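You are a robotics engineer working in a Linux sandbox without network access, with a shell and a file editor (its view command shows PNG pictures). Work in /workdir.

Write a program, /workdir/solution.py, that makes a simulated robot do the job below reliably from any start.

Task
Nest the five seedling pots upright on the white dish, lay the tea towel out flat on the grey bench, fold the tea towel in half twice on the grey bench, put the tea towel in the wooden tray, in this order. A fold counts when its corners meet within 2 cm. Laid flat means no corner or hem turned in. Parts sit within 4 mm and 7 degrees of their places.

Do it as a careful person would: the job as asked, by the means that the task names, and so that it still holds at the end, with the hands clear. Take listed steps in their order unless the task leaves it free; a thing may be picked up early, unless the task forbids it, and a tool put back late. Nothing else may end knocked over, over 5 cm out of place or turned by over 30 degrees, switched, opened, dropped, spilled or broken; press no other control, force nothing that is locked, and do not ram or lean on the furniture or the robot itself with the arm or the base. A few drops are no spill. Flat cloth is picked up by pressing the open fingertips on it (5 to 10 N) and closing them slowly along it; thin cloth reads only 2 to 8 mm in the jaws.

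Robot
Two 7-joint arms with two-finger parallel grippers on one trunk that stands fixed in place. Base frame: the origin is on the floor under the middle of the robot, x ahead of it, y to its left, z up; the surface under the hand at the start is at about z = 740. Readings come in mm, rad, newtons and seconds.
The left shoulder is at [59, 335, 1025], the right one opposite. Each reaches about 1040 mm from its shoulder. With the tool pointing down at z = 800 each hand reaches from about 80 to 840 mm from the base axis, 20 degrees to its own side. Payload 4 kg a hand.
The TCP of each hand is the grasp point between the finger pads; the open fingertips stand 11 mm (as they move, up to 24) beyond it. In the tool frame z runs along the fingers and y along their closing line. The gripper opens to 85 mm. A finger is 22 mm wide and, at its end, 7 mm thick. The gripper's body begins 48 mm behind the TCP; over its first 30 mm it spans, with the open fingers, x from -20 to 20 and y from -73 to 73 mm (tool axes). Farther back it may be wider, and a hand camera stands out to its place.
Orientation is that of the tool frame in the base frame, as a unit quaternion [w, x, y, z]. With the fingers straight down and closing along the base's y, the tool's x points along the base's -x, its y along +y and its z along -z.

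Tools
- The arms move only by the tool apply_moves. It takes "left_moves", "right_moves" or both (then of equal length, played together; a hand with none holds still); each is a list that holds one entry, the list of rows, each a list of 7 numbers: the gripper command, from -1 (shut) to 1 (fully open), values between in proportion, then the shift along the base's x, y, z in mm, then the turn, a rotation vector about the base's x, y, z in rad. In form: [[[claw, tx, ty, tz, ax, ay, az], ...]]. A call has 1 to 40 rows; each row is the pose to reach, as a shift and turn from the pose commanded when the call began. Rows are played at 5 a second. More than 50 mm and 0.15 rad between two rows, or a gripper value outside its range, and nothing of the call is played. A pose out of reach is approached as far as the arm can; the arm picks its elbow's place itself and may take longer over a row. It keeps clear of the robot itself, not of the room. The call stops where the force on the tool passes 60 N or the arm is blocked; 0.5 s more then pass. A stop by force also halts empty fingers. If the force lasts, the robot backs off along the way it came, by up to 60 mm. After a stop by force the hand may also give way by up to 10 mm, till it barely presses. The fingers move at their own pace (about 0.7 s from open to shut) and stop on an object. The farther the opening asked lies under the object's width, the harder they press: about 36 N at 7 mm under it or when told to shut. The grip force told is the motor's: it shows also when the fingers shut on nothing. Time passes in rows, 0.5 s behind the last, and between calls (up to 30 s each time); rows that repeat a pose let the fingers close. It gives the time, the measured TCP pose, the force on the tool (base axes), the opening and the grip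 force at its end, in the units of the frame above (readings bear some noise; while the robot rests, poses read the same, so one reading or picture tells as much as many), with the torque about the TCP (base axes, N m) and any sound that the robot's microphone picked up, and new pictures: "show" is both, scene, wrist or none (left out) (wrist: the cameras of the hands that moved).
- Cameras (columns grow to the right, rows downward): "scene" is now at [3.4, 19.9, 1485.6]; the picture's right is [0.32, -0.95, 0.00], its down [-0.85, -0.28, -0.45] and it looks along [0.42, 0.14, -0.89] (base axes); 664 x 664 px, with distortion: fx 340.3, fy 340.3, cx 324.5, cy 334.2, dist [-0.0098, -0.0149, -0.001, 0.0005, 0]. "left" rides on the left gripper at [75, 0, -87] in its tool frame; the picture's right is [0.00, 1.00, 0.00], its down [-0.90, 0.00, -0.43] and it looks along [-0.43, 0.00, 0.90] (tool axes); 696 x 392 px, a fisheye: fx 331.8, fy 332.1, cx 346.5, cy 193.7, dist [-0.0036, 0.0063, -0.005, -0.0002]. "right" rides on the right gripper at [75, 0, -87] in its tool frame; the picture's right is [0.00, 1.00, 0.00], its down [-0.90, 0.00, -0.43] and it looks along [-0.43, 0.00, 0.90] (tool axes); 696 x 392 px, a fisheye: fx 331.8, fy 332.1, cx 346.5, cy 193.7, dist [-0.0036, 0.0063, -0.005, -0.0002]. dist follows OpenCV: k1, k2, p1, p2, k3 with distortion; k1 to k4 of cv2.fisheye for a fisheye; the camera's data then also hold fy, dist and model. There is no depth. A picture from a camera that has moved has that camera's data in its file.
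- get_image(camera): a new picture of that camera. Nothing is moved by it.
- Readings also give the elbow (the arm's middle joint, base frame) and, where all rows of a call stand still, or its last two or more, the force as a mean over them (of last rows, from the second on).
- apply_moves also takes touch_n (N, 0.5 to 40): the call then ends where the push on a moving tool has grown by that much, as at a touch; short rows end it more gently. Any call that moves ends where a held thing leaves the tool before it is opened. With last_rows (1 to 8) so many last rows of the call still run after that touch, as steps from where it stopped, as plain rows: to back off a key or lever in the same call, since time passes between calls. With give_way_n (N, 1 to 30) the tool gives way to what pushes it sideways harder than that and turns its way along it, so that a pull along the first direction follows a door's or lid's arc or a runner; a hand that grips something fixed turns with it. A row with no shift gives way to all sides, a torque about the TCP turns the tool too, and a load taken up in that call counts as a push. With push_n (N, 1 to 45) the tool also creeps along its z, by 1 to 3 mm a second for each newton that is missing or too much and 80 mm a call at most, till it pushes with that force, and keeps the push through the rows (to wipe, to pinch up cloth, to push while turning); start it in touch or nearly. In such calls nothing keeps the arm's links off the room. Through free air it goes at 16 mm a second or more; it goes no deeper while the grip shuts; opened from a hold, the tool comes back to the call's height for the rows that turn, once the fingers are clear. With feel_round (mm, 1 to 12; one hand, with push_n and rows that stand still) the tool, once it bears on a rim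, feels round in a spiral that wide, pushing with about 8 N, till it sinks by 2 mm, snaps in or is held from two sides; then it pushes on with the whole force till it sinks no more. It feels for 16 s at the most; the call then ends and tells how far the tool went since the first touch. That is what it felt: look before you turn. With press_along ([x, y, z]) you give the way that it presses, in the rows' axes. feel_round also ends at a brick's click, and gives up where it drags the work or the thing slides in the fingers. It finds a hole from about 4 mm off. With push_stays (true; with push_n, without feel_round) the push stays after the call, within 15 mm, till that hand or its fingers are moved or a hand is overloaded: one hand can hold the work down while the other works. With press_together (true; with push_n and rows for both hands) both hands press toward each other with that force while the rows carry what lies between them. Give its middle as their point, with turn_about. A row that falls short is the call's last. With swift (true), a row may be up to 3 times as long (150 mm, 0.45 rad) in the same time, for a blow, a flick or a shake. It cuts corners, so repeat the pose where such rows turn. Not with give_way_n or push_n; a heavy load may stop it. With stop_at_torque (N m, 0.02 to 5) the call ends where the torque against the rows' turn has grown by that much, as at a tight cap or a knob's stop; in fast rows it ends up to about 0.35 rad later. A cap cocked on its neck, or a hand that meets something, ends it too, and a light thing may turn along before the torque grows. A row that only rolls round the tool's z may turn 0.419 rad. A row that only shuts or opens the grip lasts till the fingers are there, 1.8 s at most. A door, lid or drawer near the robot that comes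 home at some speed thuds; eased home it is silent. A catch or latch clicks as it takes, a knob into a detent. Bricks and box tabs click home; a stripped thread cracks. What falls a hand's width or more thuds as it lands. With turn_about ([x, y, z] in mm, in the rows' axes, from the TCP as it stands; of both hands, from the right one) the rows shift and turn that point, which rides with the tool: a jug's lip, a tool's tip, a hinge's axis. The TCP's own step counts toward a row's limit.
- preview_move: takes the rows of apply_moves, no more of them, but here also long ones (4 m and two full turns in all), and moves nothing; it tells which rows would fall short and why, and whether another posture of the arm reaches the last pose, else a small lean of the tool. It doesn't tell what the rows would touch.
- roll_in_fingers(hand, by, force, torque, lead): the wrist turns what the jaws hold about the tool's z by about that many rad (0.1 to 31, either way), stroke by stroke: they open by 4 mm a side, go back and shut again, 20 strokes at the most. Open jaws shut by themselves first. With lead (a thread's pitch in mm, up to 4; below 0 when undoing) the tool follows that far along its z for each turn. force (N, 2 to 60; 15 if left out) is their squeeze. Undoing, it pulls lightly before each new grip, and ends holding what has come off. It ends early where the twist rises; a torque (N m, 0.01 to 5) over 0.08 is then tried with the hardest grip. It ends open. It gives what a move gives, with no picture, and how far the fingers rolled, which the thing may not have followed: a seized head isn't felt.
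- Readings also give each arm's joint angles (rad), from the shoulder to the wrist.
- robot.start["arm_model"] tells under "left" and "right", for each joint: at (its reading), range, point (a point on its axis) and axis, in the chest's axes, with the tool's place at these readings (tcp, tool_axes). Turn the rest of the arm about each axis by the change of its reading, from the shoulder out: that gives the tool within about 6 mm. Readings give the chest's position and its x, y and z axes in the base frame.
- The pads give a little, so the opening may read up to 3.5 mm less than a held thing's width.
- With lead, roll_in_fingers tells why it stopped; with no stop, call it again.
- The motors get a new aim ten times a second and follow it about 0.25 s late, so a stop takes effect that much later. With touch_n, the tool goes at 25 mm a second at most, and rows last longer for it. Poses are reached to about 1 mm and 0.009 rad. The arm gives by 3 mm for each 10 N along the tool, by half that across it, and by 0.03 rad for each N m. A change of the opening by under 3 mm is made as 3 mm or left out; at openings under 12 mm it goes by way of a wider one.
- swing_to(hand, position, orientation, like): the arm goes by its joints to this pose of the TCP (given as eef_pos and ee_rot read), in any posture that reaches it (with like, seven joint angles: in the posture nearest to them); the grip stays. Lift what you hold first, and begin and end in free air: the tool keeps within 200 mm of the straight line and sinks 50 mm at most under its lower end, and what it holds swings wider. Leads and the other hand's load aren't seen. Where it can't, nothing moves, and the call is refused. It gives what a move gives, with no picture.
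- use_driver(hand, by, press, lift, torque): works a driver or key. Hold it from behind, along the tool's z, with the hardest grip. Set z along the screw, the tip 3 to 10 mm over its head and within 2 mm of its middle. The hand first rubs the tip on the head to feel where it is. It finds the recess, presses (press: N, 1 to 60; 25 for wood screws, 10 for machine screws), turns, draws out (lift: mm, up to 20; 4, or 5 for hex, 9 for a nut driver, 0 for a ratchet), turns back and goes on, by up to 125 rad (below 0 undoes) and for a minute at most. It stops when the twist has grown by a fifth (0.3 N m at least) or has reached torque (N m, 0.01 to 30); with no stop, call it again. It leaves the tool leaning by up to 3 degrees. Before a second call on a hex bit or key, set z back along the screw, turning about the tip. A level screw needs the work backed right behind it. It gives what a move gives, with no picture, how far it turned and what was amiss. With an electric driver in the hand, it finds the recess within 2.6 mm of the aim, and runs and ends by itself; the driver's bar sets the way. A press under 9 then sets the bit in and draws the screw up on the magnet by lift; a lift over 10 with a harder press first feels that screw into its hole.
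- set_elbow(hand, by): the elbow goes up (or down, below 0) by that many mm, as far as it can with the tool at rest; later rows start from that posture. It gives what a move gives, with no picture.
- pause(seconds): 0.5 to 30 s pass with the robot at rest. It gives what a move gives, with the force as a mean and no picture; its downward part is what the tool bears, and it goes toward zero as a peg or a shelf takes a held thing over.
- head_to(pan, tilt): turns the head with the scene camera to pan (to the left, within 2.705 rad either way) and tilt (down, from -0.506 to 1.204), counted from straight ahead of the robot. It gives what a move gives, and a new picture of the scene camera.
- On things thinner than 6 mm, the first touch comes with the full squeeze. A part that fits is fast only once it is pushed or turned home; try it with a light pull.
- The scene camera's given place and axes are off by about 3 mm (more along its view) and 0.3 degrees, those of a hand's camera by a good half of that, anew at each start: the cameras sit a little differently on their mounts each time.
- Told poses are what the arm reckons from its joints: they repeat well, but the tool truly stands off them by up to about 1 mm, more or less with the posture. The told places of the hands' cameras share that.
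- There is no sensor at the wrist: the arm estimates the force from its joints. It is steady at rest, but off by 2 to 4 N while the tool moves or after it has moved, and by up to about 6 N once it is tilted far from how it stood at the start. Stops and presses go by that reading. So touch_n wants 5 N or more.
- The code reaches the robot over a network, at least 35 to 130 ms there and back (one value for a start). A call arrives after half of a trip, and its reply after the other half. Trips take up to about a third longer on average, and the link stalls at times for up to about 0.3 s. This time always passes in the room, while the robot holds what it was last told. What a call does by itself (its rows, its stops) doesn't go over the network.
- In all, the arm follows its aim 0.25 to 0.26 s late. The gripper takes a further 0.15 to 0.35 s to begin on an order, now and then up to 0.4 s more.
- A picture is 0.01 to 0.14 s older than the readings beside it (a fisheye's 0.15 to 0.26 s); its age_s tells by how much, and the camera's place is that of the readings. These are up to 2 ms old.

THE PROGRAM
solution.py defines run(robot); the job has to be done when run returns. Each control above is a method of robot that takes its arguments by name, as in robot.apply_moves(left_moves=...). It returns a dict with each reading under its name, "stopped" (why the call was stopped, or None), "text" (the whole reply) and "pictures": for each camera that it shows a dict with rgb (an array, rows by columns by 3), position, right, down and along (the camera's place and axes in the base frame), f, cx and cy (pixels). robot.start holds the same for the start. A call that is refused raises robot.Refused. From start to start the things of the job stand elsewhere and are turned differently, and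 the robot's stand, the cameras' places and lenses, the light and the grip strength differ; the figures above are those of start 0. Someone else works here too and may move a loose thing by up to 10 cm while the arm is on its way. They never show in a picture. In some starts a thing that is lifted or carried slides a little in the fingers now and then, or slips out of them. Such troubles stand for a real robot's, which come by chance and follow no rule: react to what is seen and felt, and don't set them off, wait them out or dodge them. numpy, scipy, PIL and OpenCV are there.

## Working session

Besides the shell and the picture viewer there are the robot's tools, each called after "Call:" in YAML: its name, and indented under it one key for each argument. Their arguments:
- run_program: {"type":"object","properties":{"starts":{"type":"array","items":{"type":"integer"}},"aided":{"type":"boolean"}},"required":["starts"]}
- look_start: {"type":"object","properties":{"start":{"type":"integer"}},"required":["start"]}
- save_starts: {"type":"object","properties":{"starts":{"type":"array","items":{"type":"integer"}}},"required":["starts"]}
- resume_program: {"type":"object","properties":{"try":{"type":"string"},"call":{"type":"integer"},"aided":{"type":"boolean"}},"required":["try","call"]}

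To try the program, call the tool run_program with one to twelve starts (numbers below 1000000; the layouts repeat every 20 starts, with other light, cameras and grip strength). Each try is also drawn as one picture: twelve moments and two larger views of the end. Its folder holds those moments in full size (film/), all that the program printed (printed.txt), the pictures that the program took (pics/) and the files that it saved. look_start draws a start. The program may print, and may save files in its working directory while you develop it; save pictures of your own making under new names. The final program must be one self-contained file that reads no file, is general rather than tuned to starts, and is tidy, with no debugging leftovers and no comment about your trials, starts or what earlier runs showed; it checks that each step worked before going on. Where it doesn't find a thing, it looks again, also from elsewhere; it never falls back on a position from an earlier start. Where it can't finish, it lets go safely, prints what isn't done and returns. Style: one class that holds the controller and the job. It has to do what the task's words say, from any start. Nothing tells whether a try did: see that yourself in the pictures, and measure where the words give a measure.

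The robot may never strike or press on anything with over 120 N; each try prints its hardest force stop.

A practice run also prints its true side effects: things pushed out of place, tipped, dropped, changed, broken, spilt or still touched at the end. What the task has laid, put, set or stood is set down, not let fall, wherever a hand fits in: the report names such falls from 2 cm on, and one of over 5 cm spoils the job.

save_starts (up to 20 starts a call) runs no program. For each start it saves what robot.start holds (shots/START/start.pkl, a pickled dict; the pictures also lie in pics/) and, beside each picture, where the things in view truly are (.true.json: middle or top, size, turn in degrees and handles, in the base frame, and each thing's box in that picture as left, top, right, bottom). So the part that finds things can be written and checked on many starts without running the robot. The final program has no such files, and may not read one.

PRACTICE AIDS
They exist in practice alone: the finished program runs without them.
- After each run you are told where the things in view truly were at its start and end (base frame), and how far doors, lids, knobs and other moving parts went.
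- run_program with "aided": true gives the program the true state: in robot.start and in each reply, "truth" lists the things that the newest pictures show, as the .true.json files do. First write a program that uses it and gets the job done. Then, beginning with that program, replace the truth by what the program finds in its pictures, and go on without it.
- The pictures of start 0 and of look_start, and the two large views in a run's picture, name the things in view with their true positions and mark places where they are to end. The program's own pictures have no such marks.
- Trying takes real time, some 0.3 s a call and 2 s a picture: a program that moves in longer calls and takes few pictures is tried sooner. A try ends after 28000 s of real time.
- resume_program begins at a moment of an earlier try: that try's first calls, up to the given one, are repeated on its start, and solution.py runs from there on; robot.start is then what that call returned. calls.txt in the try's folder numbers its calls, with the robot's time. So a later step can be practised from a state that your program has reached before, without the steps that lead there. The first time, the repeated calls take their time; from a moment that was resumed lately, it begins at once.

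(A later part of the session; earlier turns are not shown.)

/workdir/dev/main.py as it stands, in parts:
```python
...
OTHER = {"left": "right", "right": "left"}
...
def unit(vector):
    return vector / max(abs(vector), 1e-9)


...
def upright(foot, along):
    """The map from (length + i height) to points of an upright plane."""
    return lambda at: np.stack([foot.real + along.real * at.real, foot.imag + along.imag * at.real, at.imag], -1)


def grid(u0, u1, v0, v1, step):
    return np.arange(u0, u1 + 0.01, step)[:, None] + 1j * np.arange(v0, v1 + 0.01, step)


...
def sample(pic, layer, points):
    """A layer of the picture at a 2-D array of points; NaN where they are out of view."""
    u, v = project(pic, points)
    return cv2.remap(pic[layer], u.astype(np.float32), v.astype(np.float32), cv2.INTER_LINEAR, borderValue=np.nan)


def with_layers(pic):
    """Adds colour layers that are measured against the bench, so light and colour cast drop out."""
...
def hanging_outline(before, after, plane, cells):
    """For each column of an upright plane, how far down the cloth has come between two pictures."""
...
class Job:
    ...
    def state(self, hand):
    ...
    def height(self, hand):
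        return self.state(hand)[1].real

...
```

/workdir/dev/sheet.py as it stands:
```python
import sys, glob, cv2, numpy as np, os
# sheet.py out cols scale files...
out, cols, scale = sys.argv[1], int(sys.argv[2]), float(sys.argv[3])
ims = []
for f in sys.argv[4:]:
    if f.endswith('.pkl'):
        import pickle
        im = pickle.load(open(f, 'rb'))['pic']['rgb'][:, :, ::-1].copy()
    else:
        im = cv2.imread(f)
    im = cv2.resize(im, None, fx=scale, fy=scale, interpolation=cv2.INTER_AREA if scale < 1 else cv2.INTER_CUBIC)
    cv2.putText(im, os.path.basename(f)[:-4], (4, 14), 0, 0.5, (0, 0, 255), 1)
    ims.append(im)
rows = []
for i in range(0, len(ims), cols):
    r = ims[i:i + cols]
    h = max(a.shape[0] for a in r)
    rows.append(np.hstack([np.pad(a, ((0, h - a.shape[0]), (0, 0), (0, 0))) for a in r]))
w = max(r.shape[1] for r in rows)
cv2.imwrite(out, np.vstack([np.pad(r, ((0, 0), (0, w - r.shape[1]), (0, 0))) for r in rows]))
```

```bash
cd /workdir; sed -n '/== lay_diagonal/,$p' runs/012_start16/log.txt | cut -c1-200; python dev/sheet.py viz/a.png 5 0.55 $(ls runs/012_start16/s*.pkl | sed -n '/lay_diag/,$p' | grep scene) ; python dev/sheet.py viz/b.png 3 0.8 $(ls runs/012_start16/s*.pkl | sed -n '/lay_diag/,$p' | grep -v scene)
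```

```text
== lay_diagonal(507.3) after call 109
181s/378 lay_diagonal_596 | l 539.9+453.4j z1129.8 F[-0.8, -2.3, -0.6] gap 1.8 gf 16 | r 539.7-38.5j z1130.1 F[1.2, -0.3, 1.1] gap 2.4 gf 43 
    s033_lay_diagonal_597_scene [[548, 347, 902], [540, -58, 1137], [518, 80, 868], [533, 471, 1148]] open 0.27
186s/398 lay_diagonal_598 | l 259.8+453.0j z800.2 F[-0.1, 1.1, 2.8] gap 1.8 gf 16 | r 259.9-37.0j z799.8 F[0.7, -1.7, 0.8] gap 2.4 gf 42 
187s/401 lay_diagonal_600 | l 259.6+453.7j z780.4 F[-1.8, -0.3, 0.8] gap 1.8 gf 16 
189s/405 lay_diagonal_601 | l 259.7+453.4j z780.2 F[0.2, -2.4, 1.0] gap 60.5 gf 0 
190s/409 lay_diagonal_602 | l 259.4+503.2j z929.5 F[-0.2, -0.7, 0.0] gap 60.5 gf 0 
== pinch_peak() after call 115
193s/416 pinch_peak_609 | l 528.3+128.3j z929.8 F[-1.1, 0.3, 0.6] gap 85.0 gf 0 
    s034_pinch_peak_610_left [[422, 351, 744], [260, -53, 814], [462, 79, 741], [244, 450, 741]] open 0.44
      find_stripes -> (446.2+116.8j, <114.9, 0.87)
      corner 2 -41.0+1.6j
196s/428 press_495 | l 435.4+105.3j z746.6 F[0.7, 0.0, 2.3] gap 53.9 gf 0 
197s/431 bear_down_501 | l 435.7+104.7j z741.0 F[-0.9, 0.2, 1.9] gap 53.9 gf 0 
198s/434 bear_down_501 | l 436.3+104.8j z738.2 F[-3.1, 2.0, 7.5] gap 54.2 gf 2 
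204s/448 pinch_507 | l 437.0+103.9j z742.3 F[1.1, 0.4, 10.1] gap 2.8 gf 13 
    s035_pinch_peak_617_left [[422, 351, 744], [260, -53, 814], [454, 96, 741], [249, 449, 741]] open 0.44
== spread() after call 122
206s/458 spread_629 | l 434.7+104.7j z826.4 F[-1.7, -0.3, 1.3] gap 2.8 gf 13 | r 260.5-37.6j z889.9 F[0.3, -1.2, -0.2] gap 2.4 gf 42 
210s/476 spread_630 | l 559.7+308.7j z1290.2 F[0.2, -1.3, -1.2] gap 2.8 gf 13 | r 559.9+58.3j z1290.1 F[1.1, -2.9, 3.4] gap 2.1 gf 42 
213s/483 spread_632 | l 560.6+339.5j z1289.6 F[1.5, -2.1, -1.1] gap 2.8 gf 13 | r 559.5+27.9j z1289.1 F[0.8, 1.1, 2.2] gap 2.1 gf 42 STOP stopped in row 9 (right hand): the force on the tool changed b
215s/488 spread_635 | l 599.7+357.2j z1280.6 F[1.0, -1.5, -0.5] gap 2.8 gf 13 | r 600.3+55.1j z1280.3 F[0.3, -2.1, 2.2] gap 2.1 gf 42 
    s036_spread_636_scene [[631, 50, 835], [589, 40, 1286], [615, 369, 1279], [603, 378, 835]] open 0.11
221s/516 spread_638 | l 156.7+358.2j z809.6 F[-1.9, 0.9, 1.4] gap 2.8 gf 13 | r 157.1+55.8j z810.6 F[1.7, -3.4, -1.2] gap 2.1 gf 41 
    s037_spread_640_scene [[544, 25, 743], [166, 40, 822], [155, 369, 793], [545, 371, 743]] open 0.82
223s/523 spread_641 | l 156.8+356.1j z764.9 F[-3.8, -1.9, 0.2] gap 2.8 gf 13 | r 157.1+55.1j z764.6 F[0.5, 0.3, -1.2] gap 2.1 gf 42 
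224s/529 spread_642 | l 157.0+356.1j z765.1 F[-3.0, -1.9, 0.2] gap 50.8 gf 0 | r 157.2+55.2j z764.9 F[2.4, 0.1, -1.0] gap 50.0 gf 0 
227s/536 spread_643 | l 307.3+356.6j z900.1 F[-1.6, 0.5, 0.0] gap 50.8 gf 0 | r 307.8+55.2j z900.8 F[-0.5, -1.1, 0.4] gap 50.0 gf 0 
== slide_flat() after call 132
229s/546 slide_flat_649 | l 550.8+334.0j z900.9 F[-1.3, -1.3, 0.8] gap 85.0 gf 0 | r 550.5+74.6j z900.6 F[0.1, -2.4, -0.6] gap 84.7 gf 0 
    s038_slide_flat_652_left [[544, 25, 743], [176, 44, 765], [157, 367, 743], [545, 371, 743]] open 0.88
      find_stripes -> (539.8+367.5j, <179.9, 1.00)
      corner 3 -5.1-3.5j
    s039_slide_flat_652_right [[544, 25, 743], [176, 44, 765], [157, 367, 743], [545, 371, 743]] open 0.88
      find_stripes -> (537.3+24.7j, <179.0, 1.00)
      corner 0 -6.7-0.4j
233s/560 press_495 | l 530.9+341.3j z747.9 F[-0.7, 0.4, 0.4] gap 0.0 gf 33 | r 529.7+50.2j z748.7 F[0.9, -2.6, -0.6] gap 0.0 gf 27 
234s/564 bear_down_501 | l 531.6+341.4j z742.2 F[0.4, -0.5, 2.1] gap 0.0 gf 34 | r 529.3+50.2j z741.5 F[-1.0, 0.0, 5.1] gap 0.0 gf 28 
235s/569 bear_down_501 | l 531.7+341.4j z741.9 F[-1.5, 0.3, 6.2] gap 0.0 gf 34 | r 529.5+50.4j z741.4 F[-1.5, -0.5, 6.8] gap 0.0 gf 27 
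239s/583 slide_flat_667 | l 682.5+349.3j z742.1 F[-1.7, 1.1, 8.8] gap 0.0 gf 33 | r 682.3+57.4j z744.1 F[-2.5, -1.2, 8.2] gap 0.0 gf 27 
240s/587 slide_flat_668 | l 682.4+349.3j z796.8 F[-2.3, -0.5, 2.2] gap 0.0 gf 34 | r 682.5+55.4j z795.5 F[0.4, -1.9, 0.3] gap 0.0 gf 28 
== fold_once(False) after call 140
243s/591 fold_once_690 | l 452.7+342.9j z960.7 F[-0.9, 1.0, 0.6] gap 85.0 gf 0 | r 452.8+64.0j z960.8 F[1.7, -1.9, 1.3] gap 85.0 gf 0 
    s040_fold_once_691_scene [[697, 33, 743], [328, 57, 766], [305, 373, 743], [696, 379, 743]] open 0.91
    s041_fold_once_694_left [[697, 33, 743], [328, 57, 766], [305, 373, 743], [696, 379, 743]] open 0.91
      find_stripes -> (688.2+374.9j, <179.8, 0.71)
    s042_fold_once_694_right [[697, 33, 743], [328, 57, 766], [305, 373, 743], [696, 379, 743]] open 0.91
      find_stripes -> (689.2+34.3j, <-180.0, 0.71)
245s/599 press_495 | l 448.9+353.2j z745.5 F[-0.8, 0.7, -0.9] gap 50.4 gf 0 | r 450.7+55.8j z745.2 F[1.8, -0.7, 1.0] gap 49.7 gf 0 
246s/602 bear_down_501 | l 449.7+354.8j z739.9 F[-2.7, -0.6, 11.1] gap 51.1 gf 3 | r 449.9+55.9j z738.5 F[-0.7, -1.6, 1.7] gap 49.7 gf 0 
248s/605 bear_down_501 | l 449.6+354.9j z740.0 F[-2.6, 0.3, 8.7] gap 50.8 gf 2 | r 450.2+56.0j z738.2 F[-2.4, -2.7, 9.5] gap 50.0 gf 2 
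253s/626 pinch_507 | l 450.3+354.4j z743.2 F[0.0, -2.4, 7.7] gap 2.4 gf 42 | r 450.0+56.8j z741.6 F[-0.2, -3.1, 8.9] gap 3.1 gf 5 
255s/634 fold_once_705 | l 448.0+354.7j z836.1 F[-2.6, 2.0, 0.3] gap 2.4 gf 42 | r 450.6+55.4j z836.1 F[-0.9, -1.7, 0.1] gap 2.8 gf 4 
259s/647 fold_once_706 | l 591.5+353.7j z1005.4 F[-0.9, -0.8, -0.3] gap 2.4 gf 42 | r 589.5+56.1j z1004.2 F[1.2, -1.9, -0.4] gap 2.8 gf 4 
    s043_fold_once_707_scene [[602, 34, 773], [563, 38, 779], [605, 373, 773], [622, 372, 776]] open 0.07
264s/671 fold_once_708 | l 275.1+354.2j z750.4 F[-1.1, -0.1, 2.9] gap 2.4 gf 42 | r 275.2+56.5j z750.4 F[-1.2, -1.4, 0.6] gap 2.8 gf 4 
266s/676 fold_once_710 | l 274.7+354.3j z750.3 F[-1.2, 0.0, 2.7] gap 40.2 gf 0 | r 275.0+56.4j z750.5 F[0.0, -0.3, -1.2] gap 39.9 gf 0 
267s/679 fold_once_711 | l 264.6+353.6j z849.6 F[-1.4, -1.3, -0.3] gap 40.2 gf 0 | r 264.8+56.4j z849.9 F[0.1, -2.8, -0.6] gap 39.9 gf 0 
== fold_again(386.0+205.0j) after call 154
271s/684 view_fold_729 | r 330.5-124.6j z920.3 F[1.3, -0.8, -0.7] gap 39.9 gf 0 
274s/691 view_fold_730 | l 396.0+205.5j z1010.3 F[-0.7, 0.0, -0.3] gap 84.7 gf 0 
    s044_view_fold_731_scene [[505, 35, 761], [473, 57, 741], [499, 378, 741], [503, 380, 744]] open 0.51
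    s045_view_fold_732_left [[505, 35, 761], [473, 57, 741], [499, 378, 741], [503, 380, 744]] open 0.51
      find_stripes -> (304.7+33.9j, <0.1, 1.00)
      shift -28.732285308510157
276s/697 pinch_line_720 | l 494.8+203.6j z848.9 F[-1.4, 0.7, -0.9] gap 84.7 gf 0 
279s/700 pinch_line_721 | r 280.4+203.3j z849.5 F[0.5, -2.0, 1.2] gap 39.9 gf 0 
281s/702 press_495 | l 474.1+204.3j z746.1 F[-3.4, 0.6, 1.2] gap 59.8 gf 0 | r 280.9+203.5j z746.2 F[-0.4, -1.8, 1.1] gap 59.8 gf 0 
282s/707 bear_down_501 | l 474.1+203.7j z738.0 F[-0.1, -0.2, 7.4] gap 60.5 gf 2 | r 282.2+204.2j z737.5 F[-0.1, -3.5, 6.4] gap 59.8 gf 1 
283s/714 bear_down_501 | l 474.2+203.5j z737.6 F[-1.2, -0.1, 12.9] gap 60.9 gf 4 | r 282.3+204.1j z737.1 F[-1.1, -4.6, 13.6] gap 60.9 gf 3 
289s/742 pinch_507 | l 474.8+200.8j z744.7 F[-3.7, -4.4, 14.2] gap 3.8 gf 42 | r 285.7+204.8j z742.9 F[2.9, -5.3, 15.0] gap 4.5 gf 9 
    s046_pinch_line_725_right [[508, 60, 744], [483, 79, 741], [503, 356, 741], [507, 350, 744]] open 0.43
    s047_pinch_line_726_left [[508, 60, 744], [483, 79, 741], [503, 356, 741], [507, 350, 744]] open 0.43
291s/754 fold_again_741 | l 473.7+204.3j z802.7 F[-1.5, 1.0, -0.1] gap 3.8 gf 42 MISS 8 | r 282.8+203.6j z800.2 F[1.2, 0.8, -0.5] gap 3.8 gf 9 MISS 10 
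295s/774 fold_again_742 | l 474.9+9.7j z929.6 F[-4.7, -0.7, 1.5] gap 3.8 gf 42 | r 281.5+9.2j z930.2 F[2.6, 1.9, -0.3] gap 3.8 gf 9 
    s048_fold_again_743_scene [[511, -6, 795], [478, 20, 798], [503, 16, 773], [509, 26, 789]] open 0.07
300s/795 fold_again_744 | l 474.3+214.1j z755.5 F[-2.1, -2.8, 4.0] gap 3.8 gf 42 | r 280.5+214.6j z755.8 F[1.2, -2.8, 3.9] gap 4.5 gf 10 
302s/804 fold_again_746 | l 475.1+214.2j z754.3 F[-1.5, -0.3, 0.1] gap 39.9 gf 0 | r 280.7+214.8j z756.2 F[0.9, -2.4, 0.8] gap 40.2 gf 0 
304s/808 fold_again_747 | l 474.6+224.4j z850.1 F[-0.4, -1.1, 1.4] gap 39.9 gf 0 | r 280.1+223.3j z848.3 F[0.6, -1.9, 0.0] gap 40.2 gf 0 
== stow(377.9+139.1j, <0.1) after call 172
307s/810 view_fold_729 | r 329.0-190.9j z919.9 F[0.7, -1.7, 1.4] gap 40.2 gf 0 
309s/812 view_fold_730 | l 387.5+138.8j z1010.4 F[0.0, 2.1, 1.3] gap 85.0 gf 0 
    s049_view_fold_731_scene [[507, 77, 745], [480, 94, 744], [502, 68, 741], [509, 98, 741]] open 0.26
    s050_view_fold_732_left [[507, 77, 745], [480, 94, 744], [502, 68, 741], [509, 98, 741]] open 0.26
      find_stripes -> (299.2+239.2j, <2.1, 0.97)
      shift -24.797914983286148
311s/816 pinch_line_720 | l 489.6+211.5j z849.3 F[-3.4, 0.4, -0.1] gap 85.0 gf 0 
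314s/818 pinch_line_721 | r 279.0+203.5j z849.5 F[1.8, -1.6, 1.2] gap 40.2 gf 0 
315s/820 press_495 | l 468.5+210.1j z751.8 F[0.3, -0.6, 1.7] gap 55.3 gf 0 | r 279.7+203.2j z752.2 F[-0.7, 0.7, 2.2] gap 55.3 gf 0 
316s/824 bear_down_501 | l 467.9+210.3j z748.9 F[-0.7, -1.6, 1.3] gap 55.3 gf 0 | r 279.7+203.4j z749.2 F[0.9, -1.3, 1.7] gap 55.3 gf 0 
318s/828 bear_down_501 | l 467.7+210.2j z744.9 F[-2.1, -0.7, -0.2] gap 55.3 gf 0 | r 279.8+203.6j z745.9 F[0.3, -0.5, 2.0] gap 55.3 gf 0 
319s/833 bear_down_501 | l 468.0+210.2j z741.2 F[-0.7, -0.1, 4.9] gap 55.6 gf 0 | r 280.9+203.5j z741.4 F[1.0, -1.3, 1.6] gap 55.3 gf 0 
320s/837 bear_down_501 | l 468.0+209.3j z740.8 F[-0.9, -1.5, 6.0] gap 55.6 gf 1 | r 280.9+203.6j z739.5 F[-0.4, -2.7, 4.4] gap 55.6 gf 0 
324s/857 pinch_507 | l 467.4+209.2j z746.7 F[-1.7, -0.6, 6.4] gap 8.0 gf 37 | r 283.1+205.9j z747.5 F[1.2, -0.4, 8.8] gap 8.4 gf 27 
    s051_pinch_line_725_right [[509, 105, 747], [484, 122, 744], [506, 91, 741], [511, 113, 741]] open 0.21
    s052_pinch_line_726_left [[509, 105, 747], [484, 122, 744], [506, 91, 741], [511, 113, 741]] open 0.21
328s/878 stow_758 | l 469.3+130.3j z962.5 F[-4.4, 0.3, 0.7] gap 8.0 gf 36 | r 281.4+120.4j z960.1 F[5.0, -1.3, -0.5] gap 5.9 gf 18 
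333s/900 stow_761 | l 513.8-315.3j z949.6 F[-5.7, 0.2, 1.3] gap 8.0 gf 36 | r 338.8-242.2j z949.5 F[6.6, -1.8, -1.8] gap 5.9 gf 17 
    s053_stow_762_scene [[543, -353, 864], [525, -323, 868], [550, -328, 838], [560, -308, 853]] open 0.07
338s/923 stow_763 | l 591.3-138.4j z762.1 F[-5.7, 1.6, 0.7] gap 8.0 gf 36 | r 416.1-65.0j z763.3 F[6.0, -2.7, 1.8] gap 5.9 gf 17 
340s/934 stow_765 | l 590.9-139.0j z760.8 F[0.3, 1.7, -1.2] gap 36.0 gf 0 | r 416.9-65.3j z763.4 F[0.3, -1.0, 1.2] gap 36.0 gf 0 
343s/941 stow_766 | l 595.1-133.3j z902.1 F[-2.3, -1.3, 0.4] gap 35.7 gf 0 | r 414.9-59.6j z898.9 F[1.2, -3.2, 0.9] gap 36.0 gf 0 
    s054_stow_767_right [[589, -241, 748], [574, -207, 750], [590, -234, 747], [601, -216, 747]] open 0.22
349s/947 park_347 | l 340.5+599.4j z1029.6 F[0.7, 0.2, 0.8] gap 85.0 gf 0 
353s/950 park_347 | l 339.0+600.4j z1030.5 F[0.7, 0.4, 0.0] gap 85.0 gf 0 | r 340.0-399.4j z1030.0 F[-1.6, -2.1, 0.5] gap 85.0 gf 0 
    s055_work_777_scene [[589, -241, 748], [574, -207, 750], [590, -234, 747], [601, -216, 747]] open 0.22
```

View /workdir/viz/a.png

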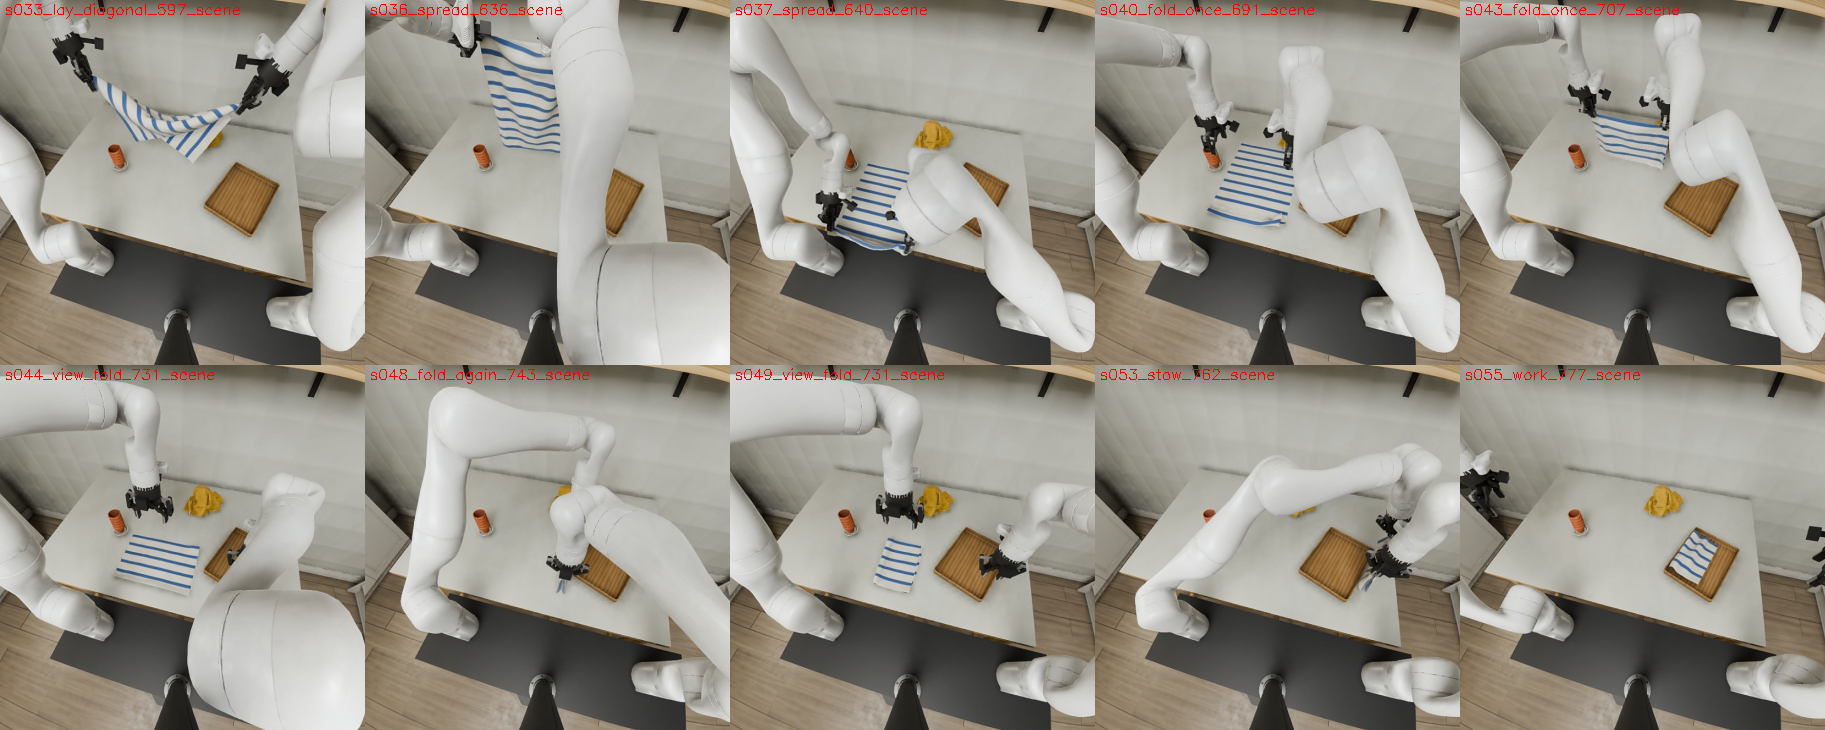

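View /workdir/viz/b.png

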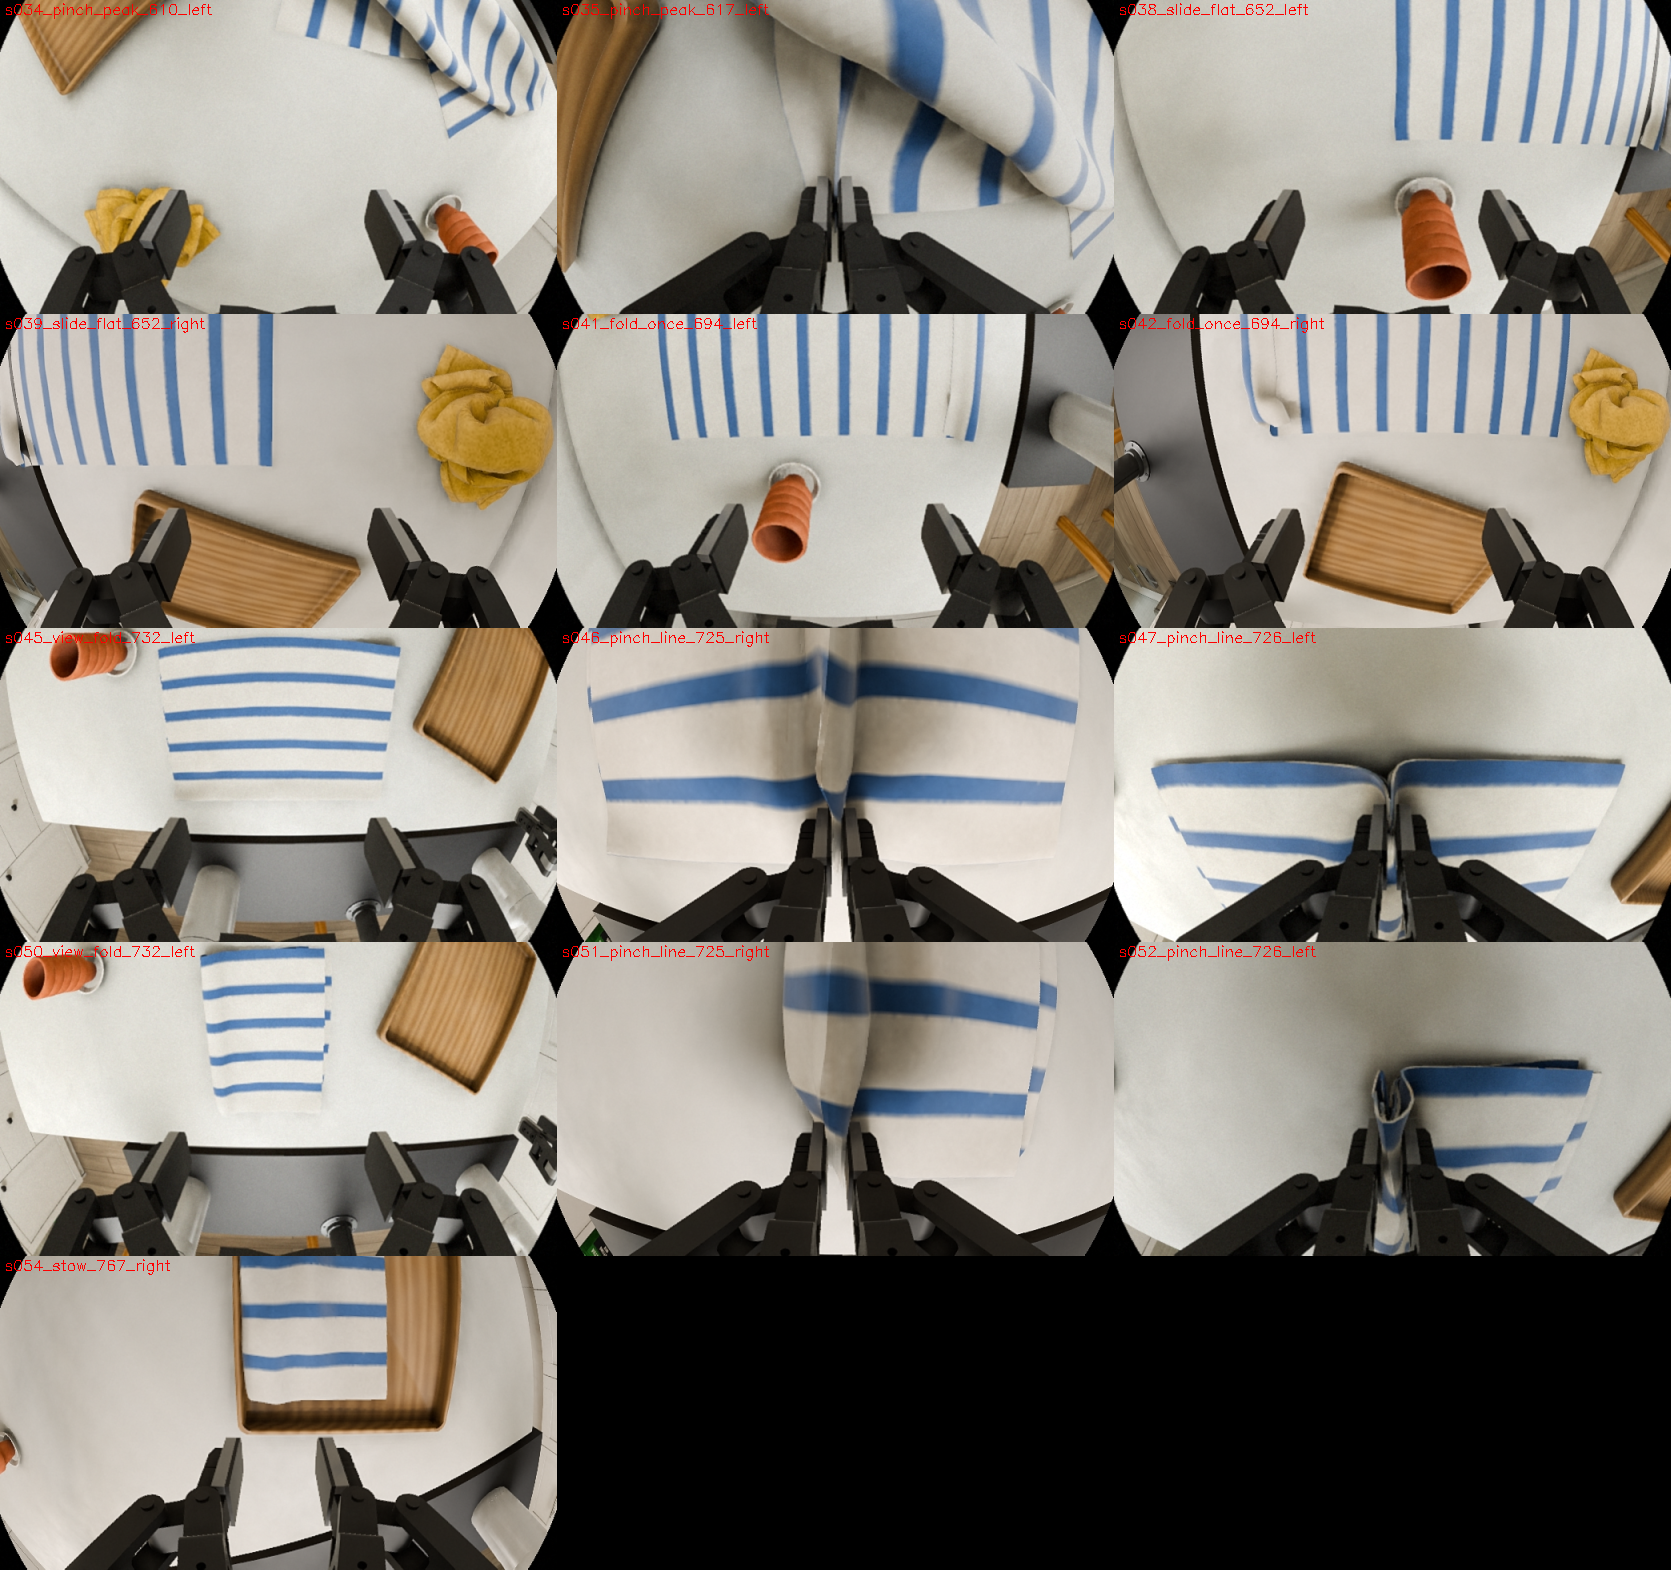

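```bash
cd /workdir && cat > dev/short.py <<'EOF'
import sys,re
on=False
for l in open(sys.argv[1]):
    if re.search(sys.argv[2],l): on=True
    if len(sys.argv)>3 and re.search(sys.argv[3],l): break
    if on and not re.search(r'find_tip_\d+ \||lowest_tip -> None|s\d+_find_tip|^  File|^    [a-z~^]+[ .~(]',l): print(re.sub(r' F\[[^\]]*\]','',l.rstrip())[:190] if 'bear' not in l else l.rstrip()[:190])
EOF
for s in 6 13; do echo "#### $s"; python dev/short.py runs/012_start$s/log.txt '== take_lowest' Traceback | head -24; done; echo '### 8'; python dev/short.py runs/012_start8/log.txt '== take_lowest' '== fold_again' | grep -v bear_down; python dev/sheet.py viz/a.png 4 0.6 $(ls runs/012_start6/s*take_lowest*.pkl runs/012_start13/s*take_lowest*.pkl | head -16)
```

```text
#### 6
== take_lowest(left) after call 74
#### 13
== take_lowest(left) after call 74
### 8
== take_lowest(left) after call 74
      lowest_tip -> (463.5, 31.4, 879.6)
146s/307 take_lowest_566 | l 480.0+0.7j z1108.9 gap 6.1 gf 30
152s/332 take_lowest_568 | r 469.1+50.9j z899.8 gap 85.1 gf 0
    s028_take_lowest_569_right [[465, 30, 885], [502, -60, 996], [491, -57, 1065], [460, 32, 1109]] open 0.08
154s/343 take_lowest_570 | r 469.2+51.2j z900.0 gap 1.6 gf 43
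    s029_take_lowest_571_right [[466, 41, 892], [503, -59, 995], [491, -57, 1065], [460, 32, 1109]] open 0.08
157s/370 hand_over_582 | l 479.7+97.3j z1083.9 gap 5.6 gf 28 | r 479.1-58.6j z1204.9 gap 1.6 gf 43
159s/381 hand_over_584 | l 480.1+97.0j z1083.1 gap 85.1 gf 0
161s/384 hand_over_585 | l 479.8+243.1j z1087.1 gap 85.1 gf 0
== take_lowest(right) after call 103
      lowest_tip -> (499.5, -27.7, 908.5)
176s/428 take_lowest_568 | l 505.5-47.7j z924.8 gap 85.1 gf 0
    s034_take_lowest_569_left [[474, -9, 1427], [456, -40, 1011], [514, -59, 901], [436, -31, 1173]] open 0.08
179s/439 take_lowest_570 | l 504.9-47.7j z924.8 gap 1.6 gf 42
    s035_take_lowest_571_left [[474, -9, 1427], [444, -27, 1010], [506, -70, 900], [430, -25, 1175]] open 0.09
== lay_diagonal(510.6) after call 116
184s/464 lay_diagonal_596 | l 539.4+553.8j z1129.9 gap 1.6 gf 43 | r 540.3+59.1j z1129.6 gap 1.6 gf 42
    s036_lay_diagonal_597_scene [[540, 48, 1135], [563, 389, 835], [540, 579, 1111], [529, 229, 889]] open 0.21
189s/492 lay_diagonal_598 | l 260.4+553.4j z800.1 gap 1.6 gf 43 | r 259.7+58.6j z800.1 gap 1.6 gf 43
190s/495 lay_diagonal_600 | l 260.3+553.6j z779.8 gap 1.6 gf 43
192s/501 lay_diagonal_601 | l 260.4+553.6j z780.2 gap 60.0 gf 0
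193s/508 lay_diagonal_602 | l 261.3+603.9j z930.7 gap 60.0 gf 0
== pinch_peak() after call 122
197s/522 pinch_peak_609 | l 526.7+225.1j z930.0 gap 85.1 gf 0
    s037_pinch_peak_610_left [[260, 50, 810], [504, 386, 745], [263, 571, 747], [444, 210, 741]] open 0.41
      find_stripes -> (446.4+215.5j, <115.5, 0.87)
      corner 3 -3.9+4.5j
200s/534 press_495 | l 419.7+234.5j z745.1 gap 54.1 gf 0
205s/553 pinch_507 | l 421.5+234.0j z741.8 gap 2.4 gf 43
    s038_pinch_peak_617_left [[260, 50, 810], [504, 386, 745], [263, 570, 747], [437, 225, 741]] open 0.41
== spread() after call 128
206s/562 spread_629 | l 419.8+234.3j z827.8 gap 2.4 gf 43 | r 259.4+58.7j z890.9 gap 1.6 gf 43
210s/581 spread_630 | l 560.2+417.2j z1289.8 gap 2.4 gf 43 | r 560.3+167.9j z1289.5 gap 1.6 gf 43
213s/591 spread_632 | l 560.0+456.0j z1290.9 gap 2.4 gf 43 | r 559.1+128.2j z1289.8 gap 1.6 gf 43 STOP stopped in row 11 (right hand): the force on the tool changed by as much as was asked; 
215s/596 spread_635 | l 600.2+468.0j z1279.4 gap 2.4 gf 43 | r 600.5+147.0j z1280.0 gap 1.6 gf 43
    s039_spread_636_scene [[592, 139, 1284], [614, 178, 829], [582, 507, 837], [614, 472, 1286]] open 0.07
221s/624 spread_638 | l 152.7+466.5j z809.6 gap 2.4 gf 43 | r 153.5+147.9j z810.7 gap 1.6 gf 42
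    s040_spread_640_scene [[159, 140, 817], [556, 157, 745], [538, 503, 742], [152, 472, 792]] open 0.81
223s/631 spread_641 | l 152.9+466.3j z765.2 gap 2.4 gf 43 | r 153.5+150.0j z764.0 gap 1.6 gf 43
225s/635 spread_642 | l 153.1+466.2j z765.3 gap 50.9 gf 0 | r 153.3+149.2j z764.5 gap 49.6 gf 0
228s/643 spread_643 | l 302.3+466.5j z900.3 gap 50.9 gf 0 | r 303.3+149.1j z900.3 gap 49.6 gf 0
== slide_flat() after call 138
230s/648 slide_flat_649 | l 548.3+442.2j z899.2 gap 85.1 gf 0 | r 547.2+182.8j z898.5 gap 85.1 gf 0
    s041_slide_flat_652_left [[158, 135, 749], [556, 157, 745], [538, 503, 742], [162, 467, 742]] open 0.87
      find_stripes -> (500.9+499.1j, <-176.0, 1.00)
      corner 2 -37.3-1.3j
    s042_slide_flat_652_right [[158, 135, 749], [556, 157, 745], [538, 503, 742], [162, 467, 742]] open 0.87
      find_stripes -> (511.4+151.5j, <-178.9, 1.00)
      corner 1 -44.6-4.6j
231s/659 press_495 | l 533.9+476.4j z761.3 gap 0.0 gf 35 MISS 13 | r 538.1+177.2j z750.6 gap 0.0 gf 32
237s/701 slide_flat_667 | l 677.2+459.7j z740.1 gap 0.0 gf 35 | r 678.6+165.2j z746.8 gap 0.0 gf 32
239s/704 slide_flat_668 | l 677.4+459.8j z799.9 gap 0.0 gf 35 | r 678.5+162.5j z790.7 gap 0.0 gf 32 MISS 10
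== fold_once(True) after call 146
242s/708 fold_once_690 | l 449.6+452.5j z959.7 gap 85.1 gf 0 | r 449.3+172.3j z959.4 gap 85.1 gf 0
    s043_fold_once_691_scene [[288, 64, 746], [695, 149, 745], [623, 487, 742], [252, 396, 743]] open 0.89
    s044_fold_once_694_left [[288, 64, 746], [695, 149, 745], [623, 487, 742], [252, 396, 743]] open 0.89
      find_stripes -> (679.2+499.5j, <-168.0, 0.79)
    s045_fold_once_694_right [[288, 64, 746], [695, 149, 745], [623, 487, 742], [252, 396, 743]] open 0.89
      find_stripes -> (651.3+140.6j, <-167.6, 0.70)
245s/717 press_495 | l 484.8+435.6j z745.3 gap 49.9 gf 0 | r 448.0+119.4j z746.4 gap 49.9 gf 0
253s/742 pinch_507 | l 485.0+436.3j z742.6 gap 2.4 gf 7 | r 449.8+121.1j z741.5 gap 2.9 gf 8
255s/749 fold_once_705 | l 484.6+437.3j z836.2 gap 2.4 gf 5 | r 447.9+119.4j z833.6 gap 2.9 gf 8
259s/766 fold_once_706 | l 589.7+436.2j z1005.2 gap 2.4 gf 6 | r 590.1+117.3j z1005.6 gap 2.9 gf 8
    s046_fold_once_707_scene [[606, 44, 792], [611, 178, 793], [582, 456, 870], [517, 345, 741]] open 0.14
264s/791 fold_once_708 | l 275.3+437.0j z750.0 gap 1.9 gf 4 | r 274.7+116.7j z749.2 gap 2.9 gf 8
266s/795 fold_once_710 | l 275.3+437.0j z750.1 gap 40.0 gf 0 | r 274.9+116.5j z749.1 gap 40.0 gf 0
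268s/798 fold_once_711 | l 264.7+436.7j z850.2 gap 40.0 gf 0 | r 264.9+117.2j z850.3 gap 40.0 gf 0ls: cannot access 'runs/012_start6/s*take_lowest*.pkl': No such file or directory
ls: cannot access 'runs/012_start13/s*take_lowest*.pkl': No such file or directory
Traceback (most recent call last):
  File "/workdir/dev/sheet.py", line 19, in <module>
    w = max(r.shape[1] for r in rows)
ValueError: max() iterable argument is empty
```

View /workdir/viz/a.png

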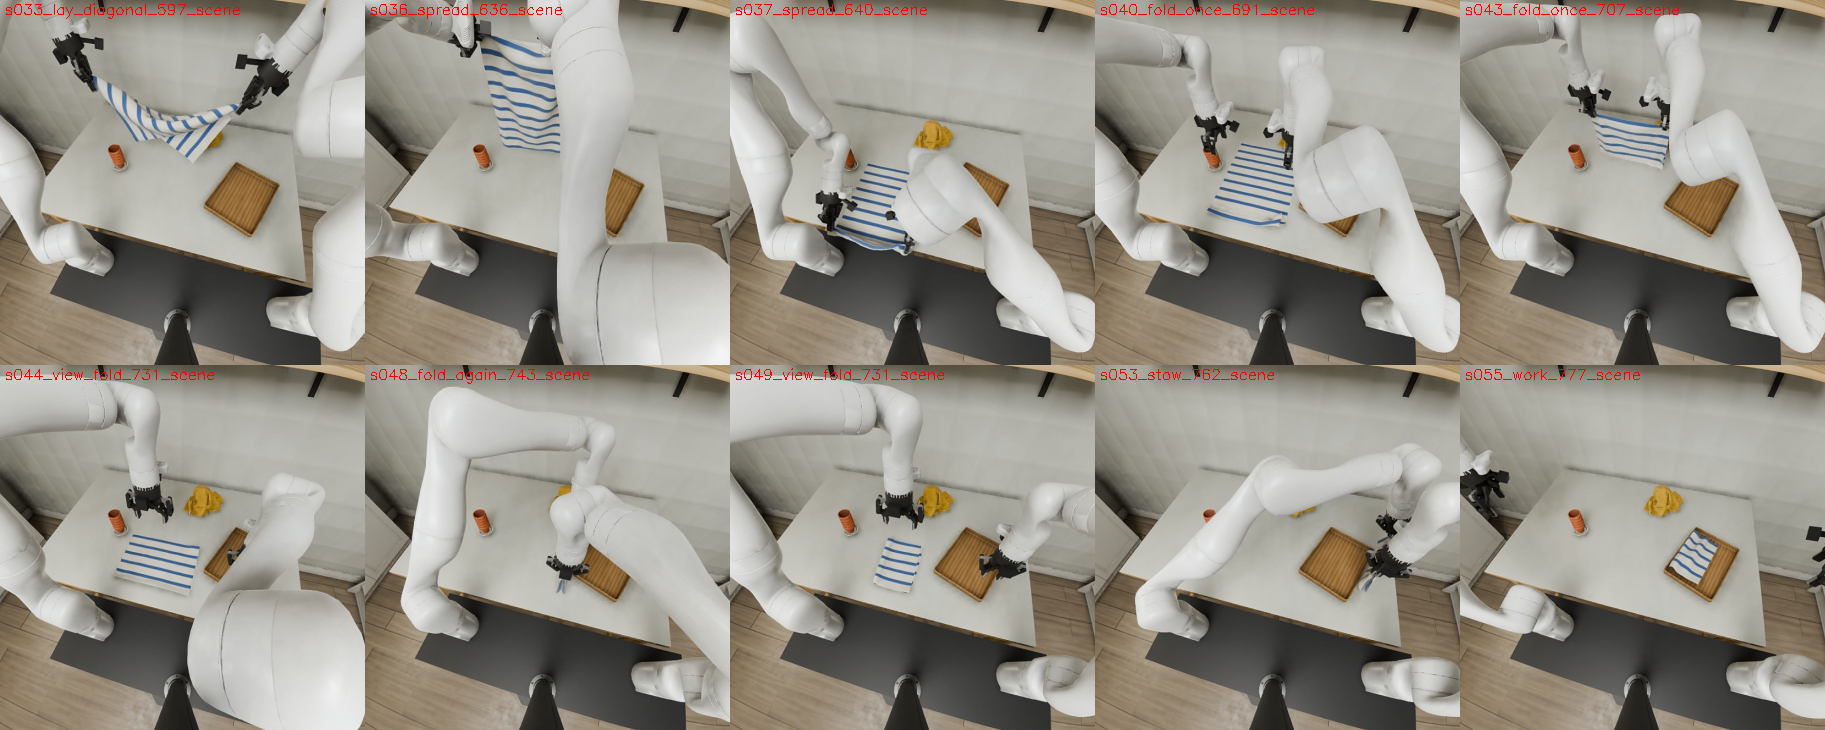

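```bash
cd /workdir && cat > dev/t_tip.py <<'EOF'
import sys,glob,pickle,re; sys.path.insert(0,'dev')
import numpy as np, cv2
from main import *
class R: pass
def seqs(run):
    out=[]; cur=None
    fs=sorted(glob.glob(run+'/s*find_tip*.pkl')); first=re.search(r'tip_(\d+)',fs[0]).group(1) if fs else None
    for f in fs:
        if '_'+first+'_' in f: out.append([])
        out[-1].append(f)
    return out
def load(f):
    d=pickle.load(open(f,'rb')); r=R(); r.start=d['state']; j=Job(r); t='left' if f.endswith('left.pkl') else 'right'
    c=[np.array(x['own_corners']) for x in d['truth'] if x['name']=='tea towel']
    return with_layers(d['pic']), j.height(OTHER[t]), unit(j.state(t)[3]), c[0] if c else None
if __name__=='__main__':
  rows=[]
  for a in sys.argv[1:]:
    run,k=a.split(':'); fs=seqs('runs/'+run)[int(k)][-5:]; L=[load(f) for f in fs]; ims=[]
    for (b,_,_,_),(p,h,fa,c) in zip(L,L[1:]):
        plane,cells=upright(480+0j,1j*fa),grid(-190,190,800,1060,1.5)
        o=hanging_outline(b,p,plane,cells)
        im=np.nan_to_num(sample(p,'colour',plane(cells))).astype(np.uint8)
        for i,v in enumerate(o):
            if np.isfinite(v): im[i,int(round((v-800)/1.5))]=(255,0,0)
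        ims.append(cv2.resize(np.rot90(im)[:,::-1,::-1].copy(),None,fx=1.5,fy=1.5))
        print(run,round(h),o.min(),cells.real[o.argmin(),0],None if c is None else c[np.argsort(c[:,2])[:2]].tolist())
    while len(ims)<4: ims.append(ims[0]*0)
    rows.append(np.hstack(ims))
  cv2.imwrite('viz/a.png',np.vstack(rows))
EOF
python dev/t_tip.py 012_start6:0 012_start13:0 012_start11:-1 012_start15:-1; python dev/sheet.py viz/b.png 4 0.6 runs/012_start8/s0{39,40,41,43}*pkl
```

```text
012_start6 1326 inf -190.0 [[429.0, 28.0, 1102.0], [475.0, -52.0, 1128.0]]
012_start6 1270 inf -190.0 [[429.0, 28.0, 1047.0], [476.0, -52.0, 1073.0]]
012_start6 1215 995.0 -10.0 [[428.0, 27.0, 991.0], [473.0, -55.0, 1017.0]]
012_start6 1160 809.0 -190.0 [[428.0, 27.0, 936.0], [474.0, -54.0, 962.0]]
012_start13 1325 inf -190.0 [[463.0, -37.0, 1105.0], [438.0, 55.0, 1108.0]]
012_start13 1270 1037.0 0.5 [[464.0, -37.0, 1050.0], [438.0, 55.0, 1054.0]]
012_start13 1215 831.5 -190.0 [[463.0, -38.0, 995.0], [438.0, 55.0, 998.0]]
012_start13 1160 819.5 -190.0 [[464.0, -37.0, 941.0], [439.0, 54.0, 944.0]]
012_start11 1545 inf -190.0 [[418.0, -34.0, 1041.0], [513.0, 42.0, 1104.0]]
012_start11 1490 993.5 -68.5 [[418.0, -35.0, 986.0], [513.0, 43.0, 1049.0]]
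012_start11 1436 941.0 -68.5 [[419.0, -33.0, 932.0], [512.0, 44.0, 995.0]]
012_start11 1380 818.0 29.0 [[418.0, -33.0, 875.0], [513.0, 43.0, 939.0]]
012_start15 1545 inf -190.0 [[513.0, 8.0, 1076.0], [533.0, -15.0, 1098.0]]
012_start15 1490 inf -190.0 [[513.0, 6.0, 1021.0], [532.0, -18.0, 1043.0]]
012_start15 1435 978.5 -25.0 [[512.0, 6.0, 966.0], [532.0, -18.0, 988.0]]
012_start15 1379 825.5 -184.0 [[514.0, 6.0, 911.0], [533.0, -19.0, 932.0]]
```

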